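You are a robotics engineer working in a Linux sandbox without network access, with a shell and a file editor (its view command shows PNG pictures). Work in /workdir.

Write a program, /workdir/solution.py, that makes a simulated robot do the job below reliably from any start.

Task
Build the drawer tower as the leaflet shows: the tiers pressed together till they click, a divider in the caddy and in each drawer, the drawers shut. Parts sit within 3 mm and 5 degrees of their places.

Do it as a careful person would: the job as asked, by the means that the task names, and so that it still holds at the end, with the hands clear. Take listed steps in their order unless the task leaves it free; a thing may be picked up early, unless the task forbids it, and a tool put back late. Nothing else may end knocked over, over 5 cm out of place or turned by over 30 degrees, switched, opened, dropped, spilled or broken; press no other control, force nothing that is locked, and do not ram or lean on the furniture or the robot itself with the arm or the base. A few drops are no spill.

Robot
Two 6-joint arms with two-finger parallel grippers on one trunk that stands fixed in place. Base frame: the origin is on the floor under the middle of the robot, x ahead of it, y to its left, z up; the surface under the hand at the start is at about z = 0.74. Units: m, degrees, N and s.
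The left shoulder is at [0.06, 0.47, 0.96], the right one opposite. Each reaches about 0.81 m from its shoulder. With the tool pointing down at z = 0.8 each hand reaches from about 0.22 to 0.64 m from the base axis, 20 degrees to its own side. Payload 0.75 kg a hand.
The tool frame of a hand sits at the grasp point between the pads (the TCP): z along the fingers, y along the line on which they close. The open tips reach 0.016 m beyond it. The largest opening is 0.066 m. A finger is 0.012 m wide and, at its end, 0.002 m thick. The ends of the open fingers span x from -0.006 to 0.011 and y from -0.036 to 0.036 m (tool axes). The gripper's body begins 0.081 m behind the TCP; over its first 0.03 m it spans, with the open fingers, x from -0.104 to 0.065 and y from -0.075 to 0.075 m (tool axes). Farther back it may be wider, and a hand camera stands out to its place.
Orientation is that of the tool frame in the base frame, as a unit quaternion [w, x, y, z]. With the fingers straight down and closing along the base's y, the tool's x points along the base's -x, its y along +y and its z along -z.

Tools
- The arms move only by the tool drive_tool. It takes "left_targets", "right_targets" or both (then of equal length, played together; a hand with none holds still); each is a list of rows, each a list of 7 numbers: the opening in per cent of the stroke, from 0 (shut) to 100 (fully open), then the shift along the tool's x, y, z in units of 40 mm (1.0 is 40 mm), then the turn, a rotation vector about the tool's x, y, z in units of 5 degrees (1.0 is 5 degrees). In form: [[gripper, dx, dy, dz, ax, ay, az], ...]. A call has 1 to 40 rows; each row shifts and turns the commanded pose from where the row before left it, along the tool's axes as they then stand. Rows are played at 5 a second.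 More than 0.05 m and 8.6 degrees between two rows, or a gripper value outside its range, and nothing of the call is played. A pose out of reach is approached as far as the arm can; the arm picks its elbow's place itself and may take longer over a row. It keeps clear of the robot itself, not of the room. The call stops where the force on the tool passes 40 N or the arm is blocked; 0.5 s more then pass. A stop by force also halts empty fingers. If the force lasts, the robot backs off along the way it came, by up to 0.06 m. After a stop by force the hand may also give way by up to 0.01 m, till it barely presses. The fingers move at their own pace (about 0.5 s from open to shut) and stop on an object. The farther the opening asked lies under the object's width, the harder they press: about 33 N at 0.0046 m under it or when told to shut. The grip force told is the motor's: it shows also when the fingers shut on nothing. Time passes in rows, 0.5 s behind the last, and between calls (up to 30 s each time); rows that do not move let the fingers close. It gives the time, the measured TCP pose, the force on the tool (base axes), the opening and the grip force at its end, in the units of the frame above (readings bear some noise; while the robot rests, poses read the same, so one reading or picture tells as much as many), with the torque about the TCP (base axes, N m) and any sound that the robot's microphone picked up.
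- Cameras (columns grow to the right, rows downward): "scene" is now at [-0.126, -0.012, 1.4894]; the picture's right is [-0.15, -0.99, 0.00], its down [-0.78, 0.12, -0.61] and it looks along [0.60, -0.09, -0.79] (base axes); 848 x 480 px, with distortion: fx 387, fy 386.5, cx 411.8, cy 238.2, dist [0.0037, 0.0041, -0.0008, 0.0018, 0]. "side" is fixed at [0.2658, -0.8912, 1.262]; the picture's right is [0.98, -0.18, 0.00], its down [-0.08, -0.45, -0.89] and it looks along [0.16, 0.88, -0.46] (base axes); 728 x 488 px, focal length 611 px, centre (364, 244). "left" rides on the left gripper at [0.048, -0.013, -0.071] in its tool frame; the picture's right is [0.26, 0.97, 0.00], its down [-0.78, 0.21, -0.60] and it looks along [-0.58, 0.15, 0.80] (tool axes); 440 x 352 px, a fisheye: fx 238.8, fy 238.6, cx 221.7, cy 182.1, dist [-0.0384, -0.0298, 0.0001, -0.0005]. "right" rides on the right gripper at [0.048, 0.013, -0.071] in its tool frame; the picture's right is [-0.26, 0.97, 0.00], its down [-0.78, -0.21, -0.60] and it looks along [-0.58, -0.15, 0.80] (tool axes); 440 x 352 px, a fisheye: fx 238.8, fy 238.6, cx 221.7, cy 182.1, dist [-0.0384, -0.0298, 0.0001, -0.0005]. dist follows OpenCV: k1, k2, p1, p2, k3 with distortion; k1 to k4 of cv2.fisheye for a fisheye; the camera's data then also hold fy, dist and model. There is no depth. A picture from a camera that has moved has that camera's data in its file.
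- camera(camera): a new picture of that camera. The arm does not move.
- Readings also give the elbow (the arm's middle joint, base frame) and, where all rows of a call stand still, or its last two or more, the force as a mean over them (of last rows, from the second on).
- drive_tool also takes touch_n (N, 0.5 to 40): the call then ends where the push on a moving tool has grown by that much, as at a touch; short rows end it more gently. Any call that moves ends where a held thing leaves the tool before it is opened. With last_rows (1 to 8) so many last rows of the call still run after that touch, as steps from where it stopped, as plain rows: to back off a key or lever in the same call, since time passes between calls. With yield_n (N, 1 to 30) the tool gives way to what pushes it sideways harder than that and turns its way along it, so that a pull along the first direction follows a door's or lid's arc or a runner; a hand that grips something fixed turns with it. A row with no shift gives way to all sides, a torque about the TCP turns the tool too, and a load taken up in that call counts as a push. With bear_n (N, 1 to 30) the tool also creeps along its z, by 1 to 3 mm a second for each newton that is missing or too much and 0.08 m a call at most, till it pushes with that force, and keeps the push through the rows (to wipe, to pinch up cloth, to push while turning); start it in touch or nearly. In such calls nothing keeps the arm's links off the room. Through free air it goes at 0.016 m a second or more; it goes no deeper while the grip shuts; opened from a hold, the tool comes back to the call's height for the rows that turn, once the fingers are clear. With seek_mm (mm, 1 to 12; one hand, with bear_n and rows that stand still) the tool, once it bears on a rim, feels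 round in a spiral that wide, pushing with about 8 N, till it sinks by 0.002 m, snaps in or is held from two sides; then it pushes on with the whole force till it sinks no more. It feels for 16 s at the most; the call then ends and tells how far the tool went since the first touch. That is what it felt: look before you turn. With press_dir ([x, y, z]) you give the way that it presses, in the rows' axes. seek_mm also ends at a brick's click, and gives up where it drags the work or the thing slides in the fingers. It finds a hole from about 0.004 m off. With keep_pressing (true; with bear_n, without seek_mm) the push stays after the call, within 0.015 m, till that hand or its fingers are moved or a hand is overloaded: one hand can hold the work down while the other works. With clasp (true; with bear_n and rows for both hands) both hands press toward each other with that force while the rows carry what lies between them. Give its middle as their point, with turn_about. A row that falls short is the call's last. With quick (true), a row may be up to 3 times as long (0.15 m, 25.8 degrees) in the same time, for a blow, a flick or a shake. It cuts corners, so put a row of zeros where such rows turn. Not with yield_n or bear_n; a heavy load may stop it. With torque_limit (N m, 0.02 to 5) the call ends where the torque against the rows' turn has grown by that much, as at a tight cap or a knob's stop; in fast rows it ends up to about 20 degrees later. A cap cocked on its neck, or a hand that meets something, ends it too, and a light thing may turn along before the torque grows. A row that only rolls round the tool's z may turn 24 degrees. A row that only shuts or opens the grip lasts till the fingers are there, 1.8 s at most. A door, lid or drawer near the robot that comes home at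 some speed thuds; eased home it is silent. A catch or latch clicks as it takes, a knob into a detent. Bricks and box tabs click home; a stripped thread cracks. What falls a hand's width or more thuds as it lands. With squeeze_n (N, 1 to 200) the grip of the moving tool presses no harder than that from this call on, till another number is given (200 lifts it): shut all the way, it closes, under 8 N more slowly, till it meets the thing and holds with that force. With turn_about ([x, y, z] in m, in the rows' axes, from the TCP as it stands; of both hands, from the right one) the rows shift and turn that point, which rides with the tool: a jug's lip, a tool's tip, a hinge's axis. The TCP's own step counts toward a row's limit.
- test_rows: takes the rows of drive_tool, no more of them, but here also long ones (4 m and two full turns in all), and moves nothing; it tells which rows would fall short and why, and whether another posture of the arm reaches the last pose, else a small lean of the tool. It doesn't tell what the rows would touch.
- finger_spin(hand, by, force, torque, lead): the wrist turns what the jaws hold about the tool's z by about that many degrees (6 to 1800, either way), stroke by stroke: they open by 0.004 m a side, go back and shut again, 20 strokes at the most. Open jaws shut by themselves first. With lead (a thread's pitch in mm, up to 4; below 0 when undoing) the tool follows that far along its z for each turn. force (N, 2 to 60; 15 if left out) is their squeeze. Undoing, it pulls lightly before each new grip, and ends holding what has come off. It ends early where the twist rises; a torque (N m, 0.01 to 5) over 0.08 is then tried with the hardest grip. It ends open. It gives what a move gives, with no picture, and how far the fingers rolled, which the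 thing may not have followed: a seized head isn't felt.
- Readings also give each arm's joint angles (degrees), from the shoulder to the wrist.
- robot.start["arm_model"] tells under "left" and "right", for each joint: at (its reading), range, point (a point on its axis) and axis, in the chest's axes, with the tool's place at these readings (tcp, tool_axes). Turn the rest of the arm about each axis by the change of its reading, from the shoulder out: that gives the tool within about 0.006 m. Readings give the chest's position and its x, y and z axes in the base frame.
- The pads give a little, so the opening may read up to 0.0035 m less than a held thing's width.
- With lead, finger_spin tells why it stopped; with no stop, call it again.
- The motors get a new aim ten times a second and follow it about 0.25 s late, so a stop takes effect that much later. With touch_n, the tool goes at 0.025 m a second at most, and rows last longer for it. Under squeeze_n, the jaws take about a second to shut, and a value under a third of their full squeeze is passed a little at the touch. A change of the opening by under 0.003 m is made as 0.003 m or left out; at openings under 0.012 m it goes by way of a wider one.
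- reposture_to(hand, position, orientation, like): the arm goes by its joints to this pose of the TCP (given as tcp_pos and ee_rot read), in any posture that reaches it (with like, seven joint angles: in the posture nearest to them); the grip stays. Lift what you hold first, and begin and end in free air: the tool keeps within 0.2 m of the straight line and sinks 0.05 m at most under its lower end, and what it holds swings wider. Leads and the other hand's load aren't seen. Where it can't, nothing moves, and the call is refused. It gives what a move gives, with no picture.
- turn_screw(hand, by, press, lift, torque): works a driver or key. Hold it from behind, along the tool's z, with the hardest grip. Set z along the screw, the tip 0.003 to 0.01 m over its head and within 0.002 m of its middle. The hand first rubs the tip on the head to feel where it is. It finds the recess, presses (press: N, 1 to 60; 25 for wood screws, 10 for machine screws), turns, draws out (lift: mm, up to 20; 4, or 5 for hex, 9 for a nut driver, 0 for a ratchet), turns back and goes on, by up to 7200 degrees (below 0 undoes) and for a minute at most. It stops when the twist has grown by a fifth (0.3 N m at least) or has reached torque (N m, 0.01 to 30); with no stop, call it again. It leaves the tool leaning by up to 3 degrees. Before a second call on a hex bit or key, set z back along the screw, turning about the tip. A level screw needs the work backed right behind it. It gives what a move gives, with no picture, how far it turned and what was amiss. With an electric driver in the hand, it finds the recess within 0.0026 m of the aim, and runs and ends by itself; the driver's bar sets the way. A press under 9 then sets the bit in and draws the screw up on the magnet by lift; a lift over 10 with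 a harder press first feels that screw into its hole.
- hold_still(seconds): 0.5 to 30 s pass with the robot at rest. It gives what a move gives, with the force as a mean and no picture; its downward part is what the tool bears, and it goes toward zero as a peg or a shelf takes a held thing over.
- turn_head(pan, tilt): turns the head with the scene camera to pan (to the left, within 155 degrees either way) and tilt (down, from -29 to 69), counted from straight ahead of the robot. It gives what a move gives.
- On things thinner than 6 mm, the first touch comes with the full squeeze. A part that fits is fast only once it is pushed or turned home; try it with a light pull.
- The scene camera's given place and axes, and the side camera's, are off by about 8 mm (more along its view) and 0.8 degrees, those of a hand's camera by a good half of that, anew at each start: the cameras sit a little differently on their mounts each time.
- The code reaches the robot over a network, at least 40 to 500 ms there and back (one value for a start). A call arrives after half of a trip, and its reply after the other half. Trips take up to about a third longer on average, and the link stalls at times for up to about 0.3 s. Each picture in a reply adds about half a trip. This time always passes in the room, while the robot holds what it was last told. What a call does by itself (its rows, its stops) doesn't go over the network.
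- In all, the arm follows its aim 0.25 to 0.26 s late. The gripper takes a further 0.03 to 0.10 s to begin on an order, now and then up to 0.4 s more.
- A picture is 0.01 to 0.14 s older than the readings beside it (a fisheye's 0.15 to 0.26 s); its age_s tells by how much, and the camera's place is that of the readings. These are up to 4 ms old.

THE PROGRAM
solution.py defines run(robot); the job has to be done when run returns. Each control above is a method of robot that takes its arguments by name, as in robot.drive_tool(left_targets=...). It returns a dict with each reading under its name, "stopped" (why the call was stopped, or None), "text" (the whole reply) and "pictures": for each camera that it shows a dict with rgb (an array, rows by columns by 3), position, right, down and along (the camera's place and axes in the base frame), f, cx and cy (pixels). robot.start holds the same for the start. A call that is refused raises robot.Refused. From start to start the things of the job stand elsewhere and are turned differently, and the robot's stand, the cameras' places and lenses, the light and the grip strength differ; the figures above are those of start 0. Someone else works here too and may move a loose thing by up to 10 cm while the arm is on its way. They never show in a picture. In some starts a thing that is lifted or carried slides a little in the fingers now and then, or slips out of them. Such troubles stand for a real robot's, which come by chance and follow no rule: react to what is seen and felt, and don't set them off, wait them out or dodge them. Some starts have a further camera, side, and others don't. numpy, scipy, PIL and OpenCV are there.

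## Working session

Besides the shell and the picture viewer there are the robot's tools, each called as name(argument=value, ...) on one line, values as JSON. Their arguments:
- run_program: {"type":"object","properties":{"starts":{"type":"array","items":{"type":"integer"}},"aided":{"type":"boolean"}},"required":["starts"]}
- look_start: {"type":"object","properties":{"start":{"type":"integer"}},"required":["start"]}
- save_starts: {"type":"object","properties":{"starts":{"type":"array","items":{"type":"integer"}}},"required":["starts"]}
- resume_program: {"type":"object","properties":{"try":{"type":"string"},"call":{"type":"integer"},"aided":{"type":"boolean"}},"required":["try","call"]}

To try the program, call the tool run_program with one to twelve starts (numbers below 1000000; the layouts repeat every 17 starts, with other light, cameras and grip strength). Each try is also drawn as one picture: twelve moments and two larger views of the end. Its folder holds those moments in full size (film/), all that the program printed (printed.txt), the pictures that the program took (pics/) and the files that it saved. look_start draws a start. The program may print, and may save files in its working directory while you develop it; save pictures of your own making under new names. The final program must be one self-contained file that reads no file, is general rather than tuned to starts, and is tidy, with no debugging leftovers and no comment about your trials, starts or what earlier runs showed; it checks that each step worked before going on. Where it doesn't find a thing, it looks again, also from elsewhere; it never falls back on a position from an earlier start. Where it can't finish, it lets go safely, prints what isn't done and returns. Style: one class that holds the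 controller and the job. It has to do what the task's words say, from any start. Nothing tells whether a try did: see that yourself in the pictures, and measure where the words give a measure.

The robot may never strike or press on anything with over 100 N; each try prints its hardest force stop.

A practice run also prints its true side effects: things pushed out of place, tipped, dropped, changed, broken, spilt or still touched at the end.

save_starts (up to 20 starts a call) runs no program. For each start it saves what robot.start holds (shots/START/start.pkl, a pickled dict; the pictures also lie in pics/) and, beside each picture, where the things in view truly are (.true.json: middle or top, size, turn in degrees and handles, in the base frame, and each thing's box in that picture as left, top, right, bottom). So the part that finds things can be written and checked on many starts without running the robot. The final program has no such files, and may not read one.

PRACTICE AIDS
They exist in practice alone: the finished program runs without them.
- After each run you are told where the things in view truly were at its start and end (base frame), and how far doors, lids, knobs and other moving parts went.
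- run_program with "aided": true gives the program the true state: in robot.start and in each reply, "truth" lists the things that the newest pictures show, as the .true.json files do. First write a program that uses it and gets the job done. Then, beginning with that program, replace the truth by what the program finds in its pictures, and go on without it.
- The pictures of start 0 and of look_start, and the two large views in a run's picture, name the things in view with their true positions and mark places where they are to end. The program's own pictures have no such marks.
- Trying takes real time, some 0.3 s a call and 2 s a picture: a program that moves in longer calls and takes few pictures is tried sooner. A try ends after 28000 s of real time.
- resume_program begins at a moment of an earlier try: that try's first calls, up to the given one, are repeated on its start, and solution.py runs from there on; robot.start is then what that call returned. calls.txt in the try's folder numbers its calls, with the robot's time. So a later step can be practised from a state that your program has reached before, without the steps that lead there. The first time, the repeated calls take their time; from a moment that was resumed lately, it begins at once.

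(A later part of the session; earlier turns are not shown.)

```bash
cd /workdir; cat dev/src/3_belief.py
```

```text
# ---------------------------------------------------------------- the controller and the job

PARTS = {'white casing': 1, 'caddy': 1, 'pink casing': 1, 'teal casing': 1, 'drawer': 3,
         'purple divider': 3, 'yellow divider': 1}
TIERS = ('white casing', 'pink casing', 'teal casing', 'caddy')
BASE = TIERS[0]
TRIES = 8
FAIR_FIT, GOOD_FIT = 0.42, 0.5
CLEAR_LEAD = 0.12              # how much better a box has to fit one way round than the other
PINCH_OPEN, RELEASE_OPEN, REGRIP_OPEN = 28 * MM, 16 * MM, 8 * MM
OUT, AJAR = 128 * MM, 22 * MM  # how far a drawer stands out before it enters, and when it is let go
SITE, LANE = np.array([[[-64, -70], [64, 78]], [[-60, -214], [60, -58]]]) * MM  # kept free, in the tower's axes
SLOT = {'shut drawer': np.array([1, 30.5, 43.5]) * MM, 'caddy': np.array([8, 42.5, 51]) * MM}  # y, top of ribs, rim above


class TowerBuilder:
    """Keeps a belief about the arms, cameras and parts, moves the arms by it, and does the leaflet's steps."""

    def __init__(self, robot):
        self.robot = robot
        self.covariance = np.zeros((0, 0))
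        self.nodes = {}
        self.arms = {}
        self.head = pose()
        self.home = self.site = None  # where the tower is meant to stand, and where it stands
        self.done = self.troubles = self.clicks = 0
        for hand in HANDS:
            q = self.read_joints(robot.start, hand)
            self.arms[hand] = Record(q=q, aim=q, way=np.zeros(6), slack=SLACK, grip=STROKE,
                                     opening=robot.start[f'{hand}_opening'], bias=np.zeros(12), slots=self.extend(np.r_[OFFSET, WANDER]))
            mount = inv(chain(hand, q)[0]) @ prepare(robot.start['pictures'][hand]).read
            self.add(f'{hand} camera', hand, mount, spread(4, 0.5))
        self.add('scene camera', 'head', pose(), spread(9, 0.8))

    # ------------------------------------------------------------ belief: a tree of poses with one covariance

    def extend(self, deviations):
        n = len(self.covariance)
        self.covariance = np.pad(self.covariance, (0, len(deviations)))
        self.covariance[n:, n:] = np.diag(deviations**2)
        return slice(n, n + len(deviations))

    def add(self, name, parent, T, deviations, kind=None):
        """Enters a thing at the pose T in its parent's axes, forgetting all that was known of it."""
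        slots = self.nodes[name].slots if name in self.nodes else self.extend(deviations)
        self.covariance[slots] = self.covariance[:, slots] = 0
        self.covariance[slots, slots] = np.diag(deviations**2)
        self.nodes[name] = Record(parent=parent, T=T, slots=slots, kind=KINDS.get(kind), sort=kind, sure=True, lead=1)

    def linearised(self, name):
        """A thing's pose in the base frame, and how it moves with the errors of the belief."""
        if name in self.nodes:
            node = self.nodes[name]
            T, J = self.linearised(node.parent)
            T = T @ node.T
            J[:, node.slots] += adjoint(T)
            return T, J
        J = np.zeros((6, len(self.covariance)))
        if name not in HANDS:
            return (self.head if name == 'head' else pose()), J
        arm = self.arms[name]
        T, places, axes = chain(name, arm.q + self.offsets(name))
        J[:, arm.slots] = np.tile(np.c_[np.cross(places, axes), axes].T, 2)
        return T, J

    def offsets(self, hand):
        return self.arms[hand].bias.reshape(2, 6).sum(0)

    def place(self, name, frame=None):
        return inv(self.linearised(frame)[0]) @ self.linearised(name)[0]

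    def sensitivity(self, name, frame):
        T, J = self.linearised(name)
        return adjoint(inv(T)) @ (J - self.linearised(frame)[1])

    def doubt(self, name, frame):
        H = self.sensitivity(name, frame)
        return H @ self.covariance @ H.T

    def fuse(self, name, frame, T, information, evidence=0):
        """Takes in a measurement that a thing lies at T in the axes of another."""
        H = self.sensitivity(name, frame)
        gain = self.covariance @ H.T @ np.linalg.inv(information @ self.doubt(name, frame) + np.eye(6))
        change = gain @ (information @ gap(self.place(name, frame), T) + evidence)
        self.covariance -= gain @ information @ H @ self.covariance
        self.covariance = (self.covariance + self.covariance.T) / 2
        for node in self.nodes.values():
            node.T = nudge(node.T, change[node.slots])
        for arm in self.arms.values():
            arm.bias = arm.bias + change[arm.slots]

    def assume(self, name, frame, T, deviations):
        self.fuse(name, frame, T, np.diag(deviations**-2))

    def sliding(self, name, mm, degrees):
        """The covariance of a slide by about that much: between the pads if the thing is held, else on its seat."""
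        node = self.nodes[name]
        if node.parent not in HANDS:
            return np.diag(spread(mm * np.array([1, 1, 0.05]), degrees * np.array([0.05, 0.05, 1]))**2)
        carry = adjoint(inv(node.T)) * spread(mm * np.array([1, 0.08, 1]), degrees * np.array([0.15, 1, 0.15]))
        return carry @ carry.T

    def loosen(self, name, covariance):
        slots = self.nodes[name].slots
        self.covariance[slots, slots] += covariance

    def attach(self, name, parent):
        """From now on the thing moves with this parent."""
        node, change = self.nodes[name], np.eye(len(self.covariance))
        change[node.slots] = self.sensitivity(name, parent)
        self.covariance = change @ self.covariance @ change.T
        node.T, node.parent = self.place(name, parent), parent

    def lay_flat(self, name, parent, height):
        """The thing stands level in its parent's axes, with its origin at that height."""
        self.attach(name, parent)
        self.loosen(name, np.diag(spread([1.5, 1.5, 5], [5, 5, 1.5])**2))
        T = self.nodes[name].T
        self.assume(name, parent, shift(*T[:2, 3], height) @ turn('z', heading(T)),
                    spread([1e3, 1e3, 0.2], [0.15, 0.15, 1e3]))

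    def parts(self, sort=None):
        return [name for name, node in self.nodes.items() if node.kind and sort in (None, node.sort)]

    def family(self, name):
        """A thing and all that rides on it."""
        return [name] + [part for child in self.parts() if self.nodes[child].parent == name for part in self.family(child)]

    def root(self, name):
        parent = self.nodes[name].parent
        return self.root(parent) if parent in self.parts() else name

    def held(self, holder, sort=None):
        """What a hand or a part holds, if anything."""
        return next((name for name in self.parts(sort) if self.nodes[name].parent == holder), None)

    def loose(self, sort=None):
        """The parts that stand on the board or in their holders."""
        return [name for name in self.parts(sort) if self.nodes[name].sort != 'holder'
                and self.nodes[name].parent in ('board', *self.parts('holder'))]

    def centre(self, name):
        kind = self.nodes[name].kind
        return apply(self.place(name), (kind.low + kind.high) / 2)

    def lying(self, kind, xy):
        """The likely height of a loose part at that place, and how unsure its height and tilt are."""
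        inside = (BOARD - abs(apply(inv(self.place('board')), [*xy, BOARD_TOP])[:2])).min()
        if inside > 25 * MM:
            return -kind.low[2], 0.3, 0.2
        return -kind.low[2] - BOARD_THICKNESS * np.clip(0.3 - inside / 0.1, 0, 1), 5, 4

    def suppose(self, name, sort, T, mm, degrees):
        """Enters a loose part as standing at about the place and heading of T, yet to be seen from close by."""
        height, rise, tilt = self.lying(KINDS[sort], T[:2, 3])
        self.add(name, 'board', inv(self.place('board')) @ self.level(*T[:2, 3], heading(T), height),
                 spread([mm, mm, rise], [tilt, tilt, degrees]), sort)
        self.nodes[name].sure, self.nodes[name].lead = False, 0

    def level(self, x, y, angle, height):
        """A level pose on the board, given in the base frame."""
        board = self.place('board')
        local = inv(board) @ shift(x, y, BOARD_TOP) @ turn('z', angle)
        return board @ shift(*local[:2, 3], height) @ turn('z', heading(local))

    # ------------------------------------------------------------ looking

    def snap(self, camera):
        time.sleep(0.25)  # a picture is up to that much older than its readings
        pic = prepare(self.robot.camera(camera=camera)['pictures'][camera])
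        pic.camera = f'{camera} camera'
        if camera == 'scene':
            self.head = pic.read
            return pic
        for side, back in itertools.product((-1, 1), range(0, 44, 4)):
            piece = (FINGER[back:back + 8] + [0, self.arms[camera].opening / 2, 0]) * [1, side, 1]
            outline = cv2.convexHull(project(pic, apply(self.place(camera, pic.camera), piece)).astype(np.int32))
            cv2.polylines(cv2.fillConvexPoly(pic.blind, outline, 1), [outline], True, 1, 7)
        return pic

    def calibrate(self, hand, pic):
        """Learns where a hand's camera sits from the fingertips in its picture."""
        camera = f'{hand} camera'
        mount = self.place(camera, hand)
        error, contrast = locate_fingertips(pic, mount, self.arms[hand].opening)
        if contrast > 0.22:
            tip = pose(p=TIP)
            carry = adjoint(inv(tip))
            self.fuse(hand, camera, inv(mount) @ pose(p=error), carry.T @ np.diag(spread(0.8, 1e3)**-2) @ carry)
        return contrast > 0.22

    def neighbours(self, pic, T, group):
        """The things that may hide a group which lies at T in the camera's axes."""
        seen = [(self.nodes[name].kind, self.place(name, pic.camera)) for name in self.parts() if name not in group]
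        return [(kind, place) for kind, place in seen if np.linalg.norm(place[:3, 3] - T[:3, 3]) < 0.2]

    def fit(self, pic, group, stray=0, step=pose()):
        """Fits a rigid group of things to a picture, about a step from where the first is believed to be."""
        T = self.place(group[0], pic.camera)
        covariance = self.doubt(group[0], pic.camera) + np.diag(spread(1.2, 0.8)**2) + stray
        return locate(pic, [(self.nodes[name].kind, self.place(name, group[0])) for name in group],
                      self.neighbours(pic, T, group), [T @ step], covariance)

    def orient(self, pic, name):
        """Weighs whether a box stands as believed or turned half round, and turns the belief if so."""
        node = self.nodes[name]
        if node.lead > CLEAR_LEAD or 'divider' in name:
            return
        half = node.kind.half_turn
        fits = [self.fit(pic, [name], step=step) for step in (pose(), half)]
        if all(fits) and max(fit.score for fit in fits) > GOOD_FIT:
            node.lead += fits[0].score - fits[1].score
        if node.lead < 0:
            node.T, node.lead = node.T @ half, -node.lead
            carry = np.eye(len(self.covariance))
            carry[node.slots, node.slots] = adjoint(half)
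            self.covariance = carry @ self.covariance @ carry.T

    def measure(self, pic, name, group=None, stray=None):
        """Fits a thing to a picture and takes the result in. Gives the fit's score, or 0 if it was not seen.

        With stray, a covariance, it is also sought that much farther off, and if it is held, farther down.
        """
        group, held = group or self.family(name), self.nodes[name].parent in HANDS
        fit, strayed = self.fit(pic, group), False
        score = fit.score if fit else 0
        good, better = (0.66, 0.12) if 'divider' in name else (0.72, 0.06)
        if stray is not None and score < good:
            wider = self.fit(pic, group, stray, shift(z=-4 * MM * held))
            if wider and wider.score > max(GOOD_FIT, score + better):
                fit, strayed = wider, True
        if fit is None or fit.score < FAIR_FIT:
            return 0

        def surprise():
            step = gap(self.place(name, pic.camera), fit.T)
            return step @ np.linalg.solve(fit.information @ self.doubt(name, pic.camera) + np.eye(6), fit.information @ step)

        self.surprise = surprise()
        if strayed or (stray is not None and held and surprise() > 25):
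            self.loosen(name, stray)
        trust = min(1, 20 / (surprise() + 1e-9))**2
        self.fuse(name, pic.camera, fit.T, trust * fit.information, trust * fit.evidence)
        return fit.score

    def see(self, pic, name):
        """Measures a part with the boxes that it belongs to, allowing for slides. Gives the score, as measure does."""
        root = self.root(name)
        if self.nodes[root].sort == 'holder':
            return self.measure(pic, name)
        group = [part for part in self.family(root) if part == root or 'divider' not in part]
        return self.measure(pic, root, group, self.sliding(root, *((10, 8) if 'divider' in root else (7, 5))))

    def expect(self, camera, name):
        """Measures a part in a new picture; if it is not there, it has to be found anew."""
        pic = self.snap(camera)
        self.orient(pic, name)
        if not self.see(pic, name):
            self.nodes[self.root(name)].sure = False
            raise RuntimeError(f'the {name} is not where it should be')

    def in_view(self, pic, name):
        """The share of a thing that is neither outside the picture nor behind the robot's fingers."""
        points = apply(self.place(name, pic.camera), self.nodes[name].kind.coarse.points)
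        return (in_sight(pic, project(pic, points)) & (points[:, 2] > 0.01)).mean()

    def inspect(self, name):
        """Looks closely at a loose thing with a hand's camera, and at its neighbours in the same picture."""
        node = self.nodes[name]
        hand = min(HANDS, key=lambda hand: np.linalg.norm(self.centre(name) - SHOULDER[hand]) + 0.25 * bool(self.held(hand)))
        for swing, elevation in ((0, 50), (35, 60), (-35, 45)):
            T, target = self.place(name), self.centre(name)
            x, y, _ = T[:3, 1] * np.sign(T[:3, 1] @ (target - SHOULDER[hand]))
            if not self.watch(hand, target, np.arctan2(y, x) + swing * DEG, elevation * DEG, 0.22):
                continue
            pic = self.snap(hand)
            seen = {part: apply(inv(self.place(pic.camera)), self.centre(part)) for part in self.loose()}
            for part in sorted(seen, key=lambda part: np.linalg.norm(seen[part]) + ('divider' in part)):
                distance = np.linalg.norm(seen[part])
                if part == name or (distance < 0.29 and seen[part][2] > 0.7 * distance and self.in_view(pic, part) > 0.6):
                    self.orient(pic, part)
                    if self.see(pic, part) > (FAIR_FIT if 'divider' in part else GOOD_FIT + 0.05):
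                        self.nodes[part].sure = True
            if node.sure and (node.lead > CLEAR_LEAD or 'divider' in name):
                break
        return node.sure

    def detect(self, pic, sort, count):
        """The likeliest places of boxes of one sort that no known thing accounts for, as fits to a picture."""
        kind, camera = KINDS[sort], self.place(pic.camera)
        unsure = [name for name in self.loose() if not self.nodes[name].sure]
        known = [self.centre(name)[:2] for name in self.loose() if name not in unsure and 'divider' not in name]
        mask = coloured(colour_map(pic, camera, BOARD_TOP + 0.02, self.place('board')), kind.colour)
        fits = []
        for xy in blobs(mask, 0.05, count + 4):
            height, _, tilt = self.lying(kind, xy)
            guesses = [inv(camera) @ shift(*xy, BOARD_TOP + height) @ turn('z', a) for a in np.arange(0, 360, 20) * DEG]
            if all(np.linalg.norm(xy - place) > 0.06 for place in known):
                fits.append(locate(pic, [(kind, pose())], self.neighbours(pic, guesses[0], unsure), guesses,
                                   np.diag(spread([12, 12, 3], [2 + tilt / 2] * 2 + [8])**2)))
        return sorted((fit for fit in fits if fit and fit.size > 20 and fit.score > 0.45), key=lambda fit: -fit.score)

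    def enter(self, name, sort, pic, fit):
        """Enters a loose part where a fit shows it."""
        self.suppose(name, sort, self.place(pic.camera) @ fit.T, 30, 10)
        self.fuse(name, pic.camera, fit.T, fit.information / 4)

    def new_name(self, sort):
        return sort if PARTS[sort] == 1 else f'{sort} {len(self.parts(sort)) + 1}'

    def survey(self, pic):
        """Enters the boxes, and the dividers in their holders, that a picture shows and that are still wanted."""
        missing = {sort: count - len(self.parts(sort)) for sort, count in PARTS.items() if len(self.parts(sort)) < count}
        boxes = [(fit, sort) for sort, count in missing.items() if 'divider' not in sort
                 for fit in self.detect(pic, sort, count)]
        for fit, sort in sorted(boxes, key=lambda box: -box[0].score):
            xy = (self.place(pic.camera) @ fit.T)[:2, 3]
            taken = any(np.linalg.norm(self.centre(name)[:2] - xy) < 0.075 for name in self.loose() if 'divider' not in name)
            if not taken and len(self.parts(sort)) < PARTS[sort]:
                self.enter(self.new_name(sort), sort, pic, fit)
        board = self.place('board')
        for sort in filter(lambda sort: 'divider' in sort, missing):
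            colours = colour_map(pic, self.place(pic.camera), BOARD_TOP + 0.6 * KINDS[sort].high[2], board)
            for xy, angle in strips(coloured(colours, KINDS[sort].colour) * over(board, 0)):
                taken = any(np.linalg.norm(self.centre(name)[:2] - xy) < 0.025 for name in self.parts(sort))
                if not taken and len(self.parts(sort)) < PARTS[sort]:
                    name = self.new_name(sort)
                    holder = f'holder of {name}'
                    self.add(holder, 'board', inv(board) @ self.level(*xy, angle, 0), spread([30, 30, 0.2], [0.2, 0.2, 5]), 'holder')
                    self.assume(holder, pic.camera, self.place(holder, pic.camera), spread([4, 4, 1e3], 1e3))
                    self.add(name, holder, pose(), spread([0.5, 0.3, 0.2], [1, 0.2, 0.3]), sort)
                    self.nodes[name].sure = False

    def overviews(self):
        """Pictures of the work: from the head, and then from each hand over its half of the board."""
        self.park()
        yield self.snap('scene')
        for hand, side in zip(HANDS, (-1, 1)):
            if self.watch(hand, apply(self.place('board'), [side * 0.17, 0, 0]), side * 40 * DEG, 65 * DEG, 0.36):
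                yield self.snap(hand)
                self.park()

    def find(self, name):
        """Seeks a box that has been moved or has fallen, first in overviews and then where it was last."""
        node, last = self.nodes[name], self.place(name)
        if (len(self.family(name)) > 1 or node.T[2, 3] > TIER) and self.inspect(name):
            return True
        if len(self.family(name)) > 1:
            self.park()
            self.measure(self.snap('scene'), name, stray=self.sliding(name, 50, 10))
            return self.inspect(name)
        for pic in self.overviews():
            camera = self.place(pic.camera)
            fits = self.detect(pic, node.sort, PARTS[node.sort])
            for fit in sorted(fits, key=lambda fit: np.linalg.norm(gap(camera @ fit.T, last)[:2]) - fit.score)[:2]:
                ways = (camera @ fit.T, camera @ fit.T @ node.kind.half_turn)
                self.suppose(name, node.sort, min(ways, key=lambda T: abs(gap(T, last)[5])), 8, 5)
                if self.inspect(name):
                    return True
            self.suppose(name, node.sort, last, 15, 12)
            if self.inspect(name):
                return True
        return False

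    def review(self):
        """Looks over the board, and finds anew whatever is no longer where it was."""
        self.park()
        pic = self.snap('scene')
        for name in self.loose():
            if 'divider' not in name and self.nodes[name].sure:
                self.nodes[name].sure = self.measure(pic, name) > GOOD_FIT
        for name in self.loose():
            if not self.nodes[name].sure and not (self.inspect(name) if 'divider' in name else self.find(name)):
                raise RuntimeError(f'the {name} is nowhere to be found')
```

```bash
cd /workdir; cat dev/src/4_motion.py; cat tmp/exp.py; cat dev/build.sh dev/resume.sh
```

```text
    # ------------------------------------------------------------ moving

    @staticmethod
    def read_joints(reply, hand):
        w, x, y, z = reply[f'{hand}_ee_rot']
        return joints(hand, pose(Rotation.from_quat([x, y, z, w]).as_matrix(), reply[f'{hand}_tcp_pos']))

    def take(self, reply):
        """Takes in a reply's readings. The farther an arm has moved, the less is known of its wandering errors."""
        for hand, arm in self.arms.items():
            q = self.read_joints(reply, hand)
            arm.opening = reply[f'{hand}_opening']
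            if np.linalg.norm(gap(chain(hand, q)[0], chain(hand, arm.q)[0]) / spread(0.3, 0.1)) > 1:
                kept = np.exp(-np.linalg.norm(q - arm.q) / 0.7 - 0.015)
                slots = slice(arm.slots.start + 6, arm.slots.stop)
                self.covariance[slots] *= kept
                self.covariance[:, slots] *= kept
                self.covariance[slots, slots] += np.diag((1 - kept**2) * WANDER**2)
                arm.bias[6:] *= kept
                arm.q = q
        heard = reply.get('heard') or ''
        self.clicks += heard.count('snap') - heard.count('pop')
        return reply

    def drive(self, hand, path, grip=None, **options):
        """Leads a hand through joint readings, aiming ahead of each joint by its friction. Gives the last reply.

        With grip, the jaws go evenly to that opening on the way.
        """
        arm = self.arms[hand]
        aims, last = [arm.aim], arm.q
        for q in path:
            step = np.where(((q - last) * arm.way > 0) | (abs(q - last) > 0.06 * DEG), q - last, 0)
            way = np.where(step != 0, np.sign(step), arm.way)
            aim = aims[-1] + step + (way - arm.way) * arm.slack
            size = gap(chain(hand, aims[-1])[0], chain(hand, aim)[0]).reshape(2, 3)
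            rows = int((np.linalg.norm(size, axis=1) / [0.04, 7 * DEG]).max()) + 1
            aims += list(np.linspace(aims[-1], aim, rows + 1)[1:])
            last, arm.way = last + step, way
        poses = [chain(hand, aim)[0] for aim in aims]
        grips = np.linspace(arm.grip, arm.grip if grip is None else grip, len(poses))
        rows = [np.r_[np.clip(100 * g / STROKE, 0, 100), gap(A, B) / spread(40, 5)].tolist()
                for g, A, B in zip(grips[1:], poses, poses[1:])]
        arm.aim, arm.grip = aims[-1], grips[-1]
        for i in range(0, len(rows), 40):
            reply = self.take(self.robot.drive_tool(**{f'{hand}_targets': rows[i:i + 40]}, **options))
            if reply['stopped'] or 'out of reach' in reply['text']:
                self.resync(hand)
                break
        self.check_grips()
        if reply['stopped'] and 'left the tool' not in reply['stopped']:
            raise RuntimeError(f'the {hand} arm stopped: {reply["stopped"]}')
        return reply

    def check_grips(self):
        """A part that has left the fingers is taken to lie below them till it is found."""
        for hand, arm in self.arms.items():
            name = self.held(hand)
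            if name and arm.opening < 0.8 * MM:
                self.suppose(name, self.nodes[name].sort, self.place(name), 15, 12)
                raise RuntimeError(f'the {name} has slipped out of the fingers')

    def resync(self, hand):
        """In free air the aim lies within friction of the readings."""
        arm = self.arms[hand]
        arm.aim = arm.q + SAG + arm.way * arm.slack

    def relax(self, hand):
        """Takes the aim of an arm that pushes back to where the arm is."""
        arm = self.arms[hand]
        self.drive(hand, np.linspace(arm.q, 2 * arm.q + SAG + arm.way * arm.slack - arm.aim, 7)[1:])

    def set_grip(self, hand, opening, rows=1):
        """Moves the jaws alone. Gives the opening that they reach."""
        self.drive(hand, [self.arms[hand].q] * rows, opening)
        return self.arms[hand].opening

    def posture(self, hand, T):
        """The joint readings at which the tool truly stands at T."""
        return joints(hand, T) - self.offsets(hand)

    def nearest_posture(self, hand, T):
        """As posture, but where a joint is at its limit the tool keeps its place and leans."""
        q, limits = self.posture(hand, T), (LOWEST - 2 * DEG, HIGHEST + 2 * DEG)
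        if leeway(q) > -2 * DEG:
            return q
        return least_squares(lambda q: gap(T, chain(hand, q + self.offsets(hand))[0]) / spread(1, 10),
                             np.clip(q, LOWEST, HIGHEST), bounds=limits).x

    def glide(self, name, goal, stride=8 * MM, **options):
        """Moves a hand, or what it holds, straight to a pose."""
        hand = name if name in HANDS else self.nodes[name].parent
        start, grip = self.place(name), self.place(hand, name)
        step = gap(start, goal)
        count = int(max(np.linalg.norm(step[:3]) / stride, np.linalg.norm(step[3:]) / (3 * DEG))) + 1
        path = [self.nearest_posture(hand, nudge(start, step * k / count) @ grip) for k in range(1, count + 1)]
        return self.drive(hand, path, **options)

    def trim(self, name, goal, tolerance):
        """One move of a hand, or what it holds, to a pose close by, unless that promises nothing. Tells if it moved.

        A small one uses only the joints that are worth it, since a joint that has to turn back does so unevenly.
        How far it then overshoots teaches its friction.
        """
        hand = name if name in HANDS else self.nodes[name].parent
        arm, error = self.arms[hand], gap(self.place(name), goal) / tolerance
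        effect, tries = self.sensitivity(name, None)[:, arm.slots][:, :6] / tolerance[:, None], []
        for used in list(itertools.product((1, 0), repeat=6))[:-1]:
            A = effect * used
            step = np.linalg.solve(A.T @ A + np.eye(6) / (10 * DEG)**2, A.T @ error)
            scatter = np.where(step * arm.way < 0, 0.08 * DEG + 0.25 * arm.slack, 0.07 * DEG)
            tries.append((((error - A @ step)**2).sum() + ((A * scatter)**2).sum(), step))
        left, step = min(tries, key=lambda tried: tried[0])
        if left > 0.75 * (error**2).sum():
            return False
        q, way = np.clip(arm.q + step, LOWEST - 2 * DEG, HIGHEST + 2 * DEG), arm.way
        self.drive(hand, [q])
        overshoot = np.clip((arm.q - q) * arm.way + 0.05 * DEG, -0.4 * DEG, 0.4 * DEG) * (arm.way != way)
        arm.slack = np.clip(arm.slack - [0.1, 0.25, 0.15, 0.08, 0.08, 0.08] * overshoot, 0.2 * SLACK, 2 * SLACK)
        return True

    def settle(self, name, goal, tolerance):
        """Brings a hand, or what it holds, within a tolerance of a pose by the readings."""
        for _ in range(4):
            if (abs(gap(self.place(name), goal)) < tolerance).all() or not self.trim(name, goal, tolerance):
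                break

    def creep(self, name, goal, tolerance, stride=4 * MM):
        """Goes to a pose in short moves, each of which also takes out what the last one erred."""
        start = self.place(name)
        way = apply(inv(goal), start[:3, 3]) * (tolerance[:3] == tolerance[:3].max())
        count = int(np.linalg.norm(way) / stride + 0.5)
        for k in range(count - 1, -1, -1):
            self.trim(name, goal @ pose(p=way * k / count), tolerance)
        self.settle(name, goal, tolerance)

    def obstacles(self, arm=None, moved=None):
        """What a hand has to keep clear of: the parts that lie about, some maybe moved, and the given arm."""
        places = {name: self.place(name) for name in self.parts() if self.nodes[self.root(name)].parent not in HANDS}
        places.update(moved or {})
        blocks = [(inv(T), low, high) for name, T in places.items()
                  for low, high in zip(self.nodes[name].kind.fine.low, self.nodes[name].kind.fine.high)]
        board = inv(self.place('board')) if 'board' in self.nodes else None
        blocks.append((pose(), [-1, -1, 0], [0.18, 1, 0.84]))
        if board is not None:
            blocks.append((board, [-0.4, BOARD[1] + 0.08, 0], [0.4, 1, 0.27]))
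        frames, low, high = map(np.array, zip(*blocks))
        return Record(frames=frames, middle=(low + high) / 2, half=(high - low) / 2, board=board,
                      spheres=self.spheres(arm, self.arms[arm].q, self.arms[arm].grip) if arm else np.zeros((0, 4)))

    def spheres(self, hand, q, opening, loaded=True):
        """Spheres in the base frame that stand for an arm and what it holds."""
        T, places, _ = chain(hand, q + self.offsets(hand))
        spheres, name = hand_spheres(opening), self.held(hand)
        if name and loaded:
            points = apply(self.nodes[name].T, self.nodes[name].kind.coarse.points[::3])
            spheres = np.vstack([spheres, np.c_[points, np.zeros(len(points))]])
        return np.vstack([np.c_[apply(T, spheres[:, :3]), spheres[:, 3]], arm_spheres(places)])

    @staticmethod
    def clearance(spheres, world):
        """The least distance from the spheres to the obstacles."""
        points, radii = spheres[:, :3], spheres[:, 3]
        local = points @ world.frames[:, :3, :3].transpose(0, 2, 1) + (world.frames[:, :3, 3] - world.middle)[:, None]
        room = np.linalg.norm(np.maximum(abs(local) - world.half[:, None], 0), axis=2).min(0)
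        floor = np.full(len(points), BOARD_TOP - BOARD_THICKNESS)
        if world.board is not None:
            u, v, _ = apply(world.board, points).T
            floor[(abs(u) < BOARD[0]) & (abs(v) < BOARD[1])] = BOARD_TOP
            floor[(radii > 0) & (v > 0) & ((abs(u) > BOARD[0]) | (v > BOARD[1]))] = BOARD_TOP + 0.06
        room = np.minimum(np.minimum(room, points[:, 2] - floor), 0.66 - abs(points[:, 1]))
        if len(world.spheres):
            room = np.minimum(room, (cdist(points, world.spheres[:, :3]) - world.spheres[:, 3]).min(1) - 10 * MM)
        return (room - radii).min()

    def route(self, hand, goal, grip=None):
        """A path to a posture that keeps clear of everything, as little lifted as will do; None if there is none."""
        arm, world = self.arms[hand], self.obstacles(OTHER[hand])

        def room(q):
            return self.clearance(self.spheres(hand, q, max(arm.grip, arm.opening, grip or 0)), world)

        def lifted(q, degrees):
            return np.clip(q + np.array([0, -1, 0, 0, 1, 0]) * degrees * DEG, LOWEST - 2 * DEG, HIGHEST + 2 * DEG)

        ends, best = [(q, room(q) - 3 * MM) for q in (arm.q, goal)], (-20 * MM, None)
        lifts = sorted(itertools.product((0, 5, 10, 18, 28), repeat=2), key=sum)
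        for detour, (a, b) in itertools.product(([], [self.parking(hand)]), lifts):
            corners = [arm.q, lifted(arm.q, a), *detour, lifted(goal, b), goal]
            path = [q for p, r in zip(corners, corners[1:]) if abs(r - p).max() > 0
                    for q in np.linspace(p, r, int(np.linalg.norm((r - p) / [3, 3, 4, 7, 6, 7]) / DEG) + 2)[1:]]
            spare = np.inf
            for q in path:
                wanted = min(0.03, *(least + 0.06 * np.linalg.norm(q - end) for end, least in ends))
                spare = min(spare, (room(q) - wanted) * (1 if wanted > 25 * MM else 3))
                if spare < best[0]:
                    break
            if spare > 0:
                return path or [goal]
            if spare > best[0] + 2 * MM:
                best = spare, path
        return best[1]

    def in_free_air(self, hand):
        arm = self.arms[hand]
        return self.clearance(self.spheres(hand, arm.q, arm.opening), self.obstacles()) > 12 * MM

    def travel(self, hand, goal, grip=None):
        """Takes a hand through free air to a posture; the other arm makes way if it must."""
        other, met = OTHER[hand], False
        for _ in range(4):
            path = self.route(hand, goal, grip)
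            if (met or path is None) and not self.parked(other) and self.in_free_air(other):
                for arm in (other, hand, other):
                    self.drive(arm, self.route(arm, self.parking(arm)) or [self.arms[arm].q])
                path = self.route(hand, goal, grip)
            if path is None:
                raise RuntimeError(f'the {hand} arm finds no free way')
            met = 'other arm' in self.drive(hand, path, grip)['text']
            if len(path) > 3:
                self.resync(hand)
            if (abs(gap(chain(hand, self.arms[hand].q)[0], chain(hand, goal)[0])) < spread(14, 4)).all():
                return
        raise RuntimeError(f'the {hand} arm does not arrive')

    @staticmethod
    def parking(hand):
        return joints(hand, shift(0.33, 0.44 * np.sign(SHOULDER[hand][1]), 1.08) @ turn('y', -15 * DEG) @ DOWN)

    def parked(self, hand):
        return abs(self.arms[hand].q - self.parking(hand)).max() < 5 * DEG

    def park(self, *hands):
        for hand in hands or HANDS:
            if not self.parked(hand):
                self.travel(hand, self.parking(hand))

    def watch(self, hand, target, azimuth, elevation, distance, coming=()):
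        """Puts a hand's camera where it sees a point from about that direction, clear of the spheres to come.

        Tells whether there is such a place.
        """
        world = self.obstacles(OTHER[hand])
        if len(coming):
            world.spheres = coming
        mount = self.place(f'{hand} camera', hand)
        thick = world.spheres[world.spheres[:, 3] > 0]
        choices = itertools.product(range(-90, 91, 15), (0, -10, 10, 20, 30), (0, 0.025, 0.05, 0.09), range(-90, 91, 18))
        for swing, tilt, back, roll in sorted(choices, key=lambda c: np.linalg.norm(np.divide(c, (25, 12, 0.03, 90)))):
            sight = pose(p=target) @ turn('z', azimuth + swing * DEG) @ turn('y', np.pi / 2 + elevation + tilt * DEG)
            camera = sight @ shift(z=-distance - back) @ turn('z', roll * DEG + np.pi / 2) @ turn('x', -20 * DEG)
            q = self.posture(hand, camera @ inv(mount))
            if leeway(q) < 3 * DEG or any(self.clearance(self.spheres(hand, q, opening), world) < room
                                          for opening, room in ((STROKE, 0.02), (STROKE / 3, 0.01))):
                continue
            ray = np.linspace(camera[:3, 3], target, 12)
            if (cdist(ray, thick[:, :3]) > thick[:, 3] + 0.015).all():
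                self.travel(hand, q, 0 if self.held(hand) else STROKE)
                return True
        return False
def experiment(b):
    b.attempt(b.find_parts); b.done=1; b.review(); b.home=b.site=b.choose_site()
    name=max(b.loose('purple divider'),key=lambda n:b.centre(n)[0])
    b.checkpoint('take'); B=b.place('board')
    d=b.out_of_reach(name); b.slide_board(0.85*d+8*MM)
    builtins.print('need',d,'then',b.out_of_reach(name),show6(gap(B,b.place('board'))))
    b.approach(name,b.all_grips(name)); b.park()
    b.checkpoint('back')
    b.slide_board(-0.85*d-8*MM); builtins.print('back',show6(gap(B,b.place('board'))))
#!/bin/bash
# build.sh            -> clean solution ; build.sh dbg [experiment.py] -> with debug layer
cd /workdir; cat dev/src/*.py > tmp/core.py
if [ -z "$1" ]; then cp tmp/core.py solution.py; else cat tmp/core.py dev/debug.py $2 > solution.py; fi
python -m py_compile solution.py && rm -rf __pycache__
#!/bin/bash
# resume.sh RUN CALL [extra python line]  -> debug build that restores that checkpoint
cd /workdir; echo "RESUME = '$(ls -d /workdir/runs/$1* | head -1)/state_$2.pkl'" > tmp/exp.py; echo -e "$3" >> tmp/exp.py; dev/build.sh dbg tmp/exp.py
```

```bash
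cd /workdir; cat dev/src/1_geometry.py
```

```text
"""Builds the drawer tower of the leaflet with two soft arms.

The head camera finds the parts and the hand cameras measure them by fitting their edges. A Kalman filter
joins these fits into one picture of the parts, the joints' offsets and the cameras' mounts. One arm brings a
part to its place while the other watches, and every step is looked at before the next one begins.

Poses are 4 x 4 matrices in metres, and small steps are (shift, rotation vector) in the axes of the thing moved.
"""
import itertools
import time
from types import SimpleNamespace as Record

import cv2
import numpy as np
from scipy.ndimage import grey_dilation
from scipy.optimize import least_squares
from scipy.spatial.distance import cdist
from scipy.spatial.transform import Rotation
from scipy.special import erf

MM, DEG = 0.001, np.pi / 180
HANDS = ('left', 'right')
OTHER = {'left': 'right', 'right': 'left'}


# ---------------------------------------------------------------- poses

def pose(R=np.eye(3), p=(0, 0, 0)):
    T = np.eye(4)
    T[:3, :3], T[:3, 3] = R, p
    return T


def shift(x=0, y=0, z=0):
    return pose(p=(x, y, z))


def turn(axis, angle):
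    """A turn about the x, y or z axis, in radians."""
    i, j = {'x': (1, 2), 'y': (2, 0), 'z': (0, 1)}[axis]
    T = np.eye(4)
    T[i, i] = T[j, j] = np.cos(angle)
    T[j, i], T[i, j] = np.sin(angle), -np.sin(angle)
    return T


def inv(T):
    return pose(T[:3, :3].T, -T[:3, :3].T @ T[:3, 3])


def apply(T, points):
    return np.asarray(points) @ T[:3, :3].T + T[:3, 3]


def unit(v):
    return v / (np.linalg.norm(v, axis=-1, keepdims=True) + 1e-12)


def nudge(T, step):
    return T @ pose(cv2.Rodrigues(np.array(step[3:], float))[0], step[:3])


def gap(A, B):
    """The step that nudges A onto B."""
    D = inv(A) @ B
    return np.r_[D[:3, 3], Rotation.from_matrix(D[:3, :3]).as_rotvec()]


def adjoint(T):
    """Carries a small step from the axes of T to those in which T is given."""
    R, (x, y, z) = T[:3, :3], T[:3, 3]
    return np.block([[R, np.array([[0, -z, y], [z, 0, -x], [-y, x, 0]]) @ R], [np.zeros((3, 3)), R]])


def spread(mm, degrees):
    """Six amounts for a step, from one or three numbers each for the shift and the turn."""
    return np.r_[np.ones(3) * mm * MM, np.ones(3) * degrees * DEG]


def heading(T):
    return np.arctan2(T[1, 0], T[0, 0])


def lattice(low, high, pitch):
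    """Points about a pitch apart that fill a rectangle in the plane z = 0."""
    return np.array(list(itertools.product(*(np.linspace(a, b, int((b - a) / pitch) + 2) for a, b in zip(low, high)), [0])))


# ---------------------------------------------------------------- the robot

SHOULDER = {'left': np.array([0.06, 0.47, 0.96]), 'right': np.array([0.06, -0.47, 0.96])}
JOINT_SIGNS = {'left': np.array([-1, 1, 1, -1, 1, -1]), 'right': np.ones(6)}
LINKS = (('z', shift()), ('y', shift(0.06, 0, 0.3) @ turn('y', -np.pi / 2)), ('y', shift(0.3)),
         ('x', shift()), ('y', shift()), ('x', shift(0.1997) @ turn('y', np.pi / 2)))
LOWEST, HIGHEST = np.array([[-120, -80, 36, -150, 14, -170], [120, 66, 160, 150, 118, 170]]) * DEG
SAG = np.array([0, -0.33, 0.15, 0, -0.12, 0]) * DEG           # a joint's aim less its angle, without friction
SLACK = np.array([0.08, 0.72, 0.28, 0.21, 0.19, 0.18]) * DEG  # how far friction keeps a joint behind its aim
STIFFNESS = np.array([45, 280, 240, 10, 40, 10])              # N m for each radian between aim and angle
OFFSET = np.array([1, 1, 1, 2.2, 2.2, 2.2]) * DEG             # lasting error of a joint's reading
WANDER = np.array([0.2, 0.3, 0.3, 0.35, 0.35, 0.35]) * DEG    # the part of that error that changes with posture
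STROKE = 66 * MM
TIP = np.array([4.5, 0, 15]) * MM
DOWN = turn('y', np.pi)


def chain(hand, q):
    """The tool's pose at the joint angles q, and each joint's place and axis."""
    T, places, axes = pose(p=SHOULDER[hand]), [], []
    for angle, (axis, link) in zip(q, LINKS):
        places.append(T[:3, 3])
        axes.append(T[:3, 'xyz'.index(axis)])
        T = T @ turn(axis, angle) @ link
    return T, np.array(places), np.array(axes)


def joints(hand, T):
    """The joint angles that put the tool at T; beyond its reach the arm comes out stretched."""
    upper, bend = np.hypot(0.3, 0.06), np.arctan2(0.06, 0.3)
    w = (T @ inv(LINKS[5][1]))[:3, 3] - SHOULDER[hand]
    elbow = np.arccos(np.clip((w @ w - upper**2 - 0.3**2) / (2 * upper * 0.3), -1, 1))
    waist = np.arctan2(w[1], w[0])
    lift = np.arctan2(np.hypot(*w[:2]), w[2]) - np.arctan2(0.3 * np.sin(elbow), upper + 0.3 * np.cos(elbow)) - bend
    M = inv(turn('z', waist) @ turn('y', lift + elbow + bend - np.pi / 2)) @ T @ turn('y', -np.pi / 2)
    return np.array([waist, lift, elbow + bend, np.arctan2(M[1, 0], -M[2, 0]),
                     np.arccos(np.clip(M[0, 0], -1, 1)), np.arctan2(M[0, 1], M[0, 2])])


def fingers_at(point, angle, lean):
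    """The tool's pose that has the fingertips at a point, from above, turned by an angle and leaning in the pads' plane."""
    return pose(p=point) @ turn('z', angle) @ turn('y', lean) @ DOWN @ pose(p=-TIP)


def leeway(q):
    """How far the posture is from the nearest limit of a joint."""
    return np.minimum(q - LOWEST, HIGHEST - q).min()


def finger_edge(back, front, outer):
    """A point on an edge of the finger on the +y side, so many mm back from its tip, with the jaws shut."""
    x = 9.2 + 0.223 * back if front else -0.185 * back
    return np.array([x, outer * min(2.5 + 0.375 * back, 32), 15 - back]) * MM


FINGER = np.array([finger_edge(back, *edge) for back in (*range(0, 48, 6), *range(48, 97, 12))
                   for edge in itertools.product((0, 1), repeat=2)])
PALM = np.array([(x, y, z, 5) for x in (-25, 0, 25) for y in range(-72, 73, 24) for z in (-84, -110)]
                + [(x, y, -100, 20) for x in (-86, -60, -35) for y in (-15, 15)]
                + [(48, y, z, 18) for y in (-13, 13) for z in (-82, -100)]
                + [(x, 0, z, 40) for x in (-75, -35, 0) for z in (-130, -165)] + [(0, 0, -200, 45)]) * MM


def hand_spheres(opening):
    """Spheres (centre and radius) that stand for a hand, in its tool's axes."""
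    finger = np.c_[FINGER + [0, opening / 2, 0], np.zeros(len(FINGER))]
    return np.vstack([finger, finger * [1, -1, 1, 1], PALM])


def arm_spheres(places):
    shoulder, elbow, wrist = places[1:4]
    return np.c_[np.vstack([np.linspace(shoulder, elbow, 6), np.linspace(elbow, wrist, 7)]), np.full(13, 0.05)]


# ---------------------------------------------------------------- the parts

FACES = np.array([[0, 1, 3, 2], [4, 6, 7, 5], [0, 4, 5, 1], [2, 3, 7, 6], [0, 2, 6, 4], [1, 5, 7, 3]])
EDGES = [(*sorted(set(FACES[f]) & set(FACES[g])), f, g) for f in range(6) for g in range(f) if f // 2 != g // 2]


def block(x0, x1, y0, y1, z0, z1, z1_back=None):
    """The corners of a block given in mm; its top may slope up to the back."""
    corners = np.array(list(itertools.product(sorted((x0, x1)), (y0, y1), (z0, z1))), float)
    if z1_back is not None:
        corners[[3, 7], 2] = z1_back
    return corners * MM


def make_shape(blocks, plain=(), step=3 * MM):
    """A union of blocks with points along its edges; plain blocks hide what is behind them but give no edges."""
    corners = np.array([*blocks, *plain])
    quads = corners[:, FACES]
    normal = unit(np.cross(quads[:, :, 2] - quads[:, :, 0], quads[:, :, 3] - quads[:, :, 1]))
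    offset = (normal * quads[:, :, 0]).sum(-1)
    rows = []
    for k, (a, b, f, g) in itertools.product(range(len(blocks)), EDGES):
        length = np.linalg.norm(corners[k, b] - corners[k, a])
        n = int(length / step + 0.3) if length > 1.5 * step else 0
        rows += [(k, a, b, f, g, (i + 0.5) / n) for i in range(n)]
    rows = np.array(rows)
    k, a, b, f, g = rows[:, :5].astype(int).T
    along = corners[k, b] - corners[k, a]
    points, nf, ng = corners[k, a] + along * rows[:, 5:], normal[k, f], normal[k, g]
    past_f, past_g, across = ((np.einsum('kfi,ni->nkf', normal, points + 0.2 * MM * d) < offset + 1e-7).all(2).any(1)
                              for d in (nf - ng, ng - nf, nf + ng))
    concave = across & (past_f != past_g)
    keep = concave | ~(past_f | past_g | across)
    sides = np.stack([np.where(past_f[:, None], -nf, nf), np.where(past_g[:, None], -ng, ng)], 1)
    return Record(normal=normal, offset=offset, low=corners.min(1), high=corners.max(1), step=step,
                  points=points[keep], along=unit(along)[keep], sides=sides[keep], concave=concave[keep],
                  edge=(k * 64 + a * 8 + b)[keep], plate=len(corners) == 1)


def hides(shape, eye, points):
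    """Tells for each point whether the shape stands between it and the eye."""
    rate = ((points - eye) @ shape.normal.reshape(-1, 3).T).reshape(len(points), *shape.offset.shape)
    t = (shape.offset - shape.normal @ eye - 0.05 * MM) / np.where(abs(rate) < 1e-12, 1e-12, rate)
    enter, leave = np.where(rate <= -1e-12, t, 0).max(2), np.where(rate > -1e-12, t, 1).min(2)
    return (enter < np.minimum(leave, 1)).any(1)


def ribs(inside, y, top):
    return [block(s * inside, s * (inside - 4.5), y + a, y + a + 2.4, 2.5, top) for s in (-1, 1) for a in (-4.55, 2.15)]


def make_kind(blocks, extras, colour, walls):
    """A kind of part. Walls are (x, y, height of the rim in mm, heading of the wall in degrees) of good grips."""
    fine, coarse = make_shape(blocks, extras), make_shape([*blocks, *extras], step=7 * MM)
    half_turn = shift(y=fine.points[:, 1].min() + fine.points[:, 1].max()) @ turn('z', np.pi)
    return Record(fine=fine, coarse=coarse, low=fine.low.min(0), high=fine.high.max(0), half_turn=half_turn,
                  colour=colour, walls=walls)


# Each part has its origin in the middle of its seat, with -y to its front and z up.
TIER, PLUG, FLOOR, HALF_HOLDER = 46 * MM, 5 * MM, 2.5 * MM, 25.5 * MM
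PLUG_CORNER = shift(42.8 * MM, 54.8 * MM, -PLUG)
SEAT = [block(-46, 46, -58, 58, 0, 2.5), block(-42.8, 42.8, -54.8, 54.8, -5, 0)]
CASING = SEAT + [block(-46, -43.5, -58, 58, 2.5, 46), block(43.5, 46, -58, 58, 2.5, 46),
                 block(-43.5, 43.5, 55.5, 58, 2.5, 46), block(-43.5, 43.5, -58, -55, 40, 46)]
CADDY = SEAT + [block(-46, -43.5, -58, 58, 2.5, 36, 62), block(43.5, 46, -58, 58, 2.5, 36, 62),
                block(-43.5, 43.5, 55.5, 58, 2.5, 61.4, 62), block(-43.5, 43.5, -58, -55.5, 2.5, 36, 36.6)]
DRAWER = [block(-42, 42, -58, 53, 0, 2.5), block(-42, -40, -58, 53, 2.5, 34), block(40, 42, -58, 53, 2.5, 34),
          block(-40, 40, 51, 53, 2.5, 34), block(-45, 45, -60.4, -58, 0, 40)]
KNOB = [block(-5.5, 5.5, -76.5, -68, 14.5, 25.5), block(-3, 3, -68, -60.4, 17, 23)]
KNOB_FRONT = np.array([0, -77.5, 22.5]) * MM  # of a shut drawer, in its casing's axes
CASING_WALLS = [(0, 56.75, 46, 0)] + [(x, y, 46, 90) for x in (-44.75, 44.75) for y in (0, -20, 20)]

# Colours are ranges of (log brightness, log red/green, log blue/green) against the grey of the board.
WHITE = ((0.18, 9), (-0.05, 0.09), (-0.09, 0.05))
KINDS = {
    'white casing': make_kind(CASING, [], WHITE, CASING_WALLS),
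    'pink casing': make_kind(CASING, [], ((-0.5, 9), (0.28, 9), (-0.08, 0.2)), CASING_WALLS),
    'teal casing': make_kind(CASING, [], ((-9, 9), (-9, -0.18), (-0.2, 0.2)), CASING_WALLS),
    'caddy': make_kind(CADDY, ribs(43.5, 8, 42.5), WHITE,
                       [(0, 56.75, 62, 0), (0, -56.75, 36, 0)]
                       + [(x, y, 49 + 0.224 * y, 90) for x in (-44.75, 44.75) for y in (-18, 32)]),
    'drawer': make_kind(DRAWER, ribs(40, 1, 30.5) + KNOB, ((0.08, 9), (0.03, 0.17), (-0.26, -0.09)),
                        [(x, -59.2, 40, 0) for x in (-21, 21)] + [(0, 52, 34, 0)]
                        + [(x, y, 34, 90) for x in (-41, 41) for y in (-22, 24)]),
    'shut drawer': make_kind(DRAWER[-1:], DRAWER[:-1] + ribs(40, 1, 30.5) + KNOB, None, []),
    'purple divider': make_kind([block(-38.5, 38.5, -1.5, 1.5, 0, 29)], [], ((-9, 0), (0.08, 9), (0.17, 9)),
                                [(x, 0, 29, 0) for x in (0, -15, 15)]),
    'yellow divider': make_kind([block(-42.5, 42.5, -1.5, 1.5, 0, 46)], [], ((-9, 9), (0, 0.3), (-9, -0.58)),
                                [(x, 0, 46, 0) for x in (0, -15, 15)]),
    'holder': make_kind([block(-25.5, 25.5, -9.5, 9.5, 2, 12)], [block(-44, 44, -3, 3, 0, 1.9)], None, [(0, 0, 12, 0)]),
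}
BOARD = np.array([0.37, 0.165])
BOARD_TOP, BOARD_THICKNESS = 0.753, 13 * MM
```

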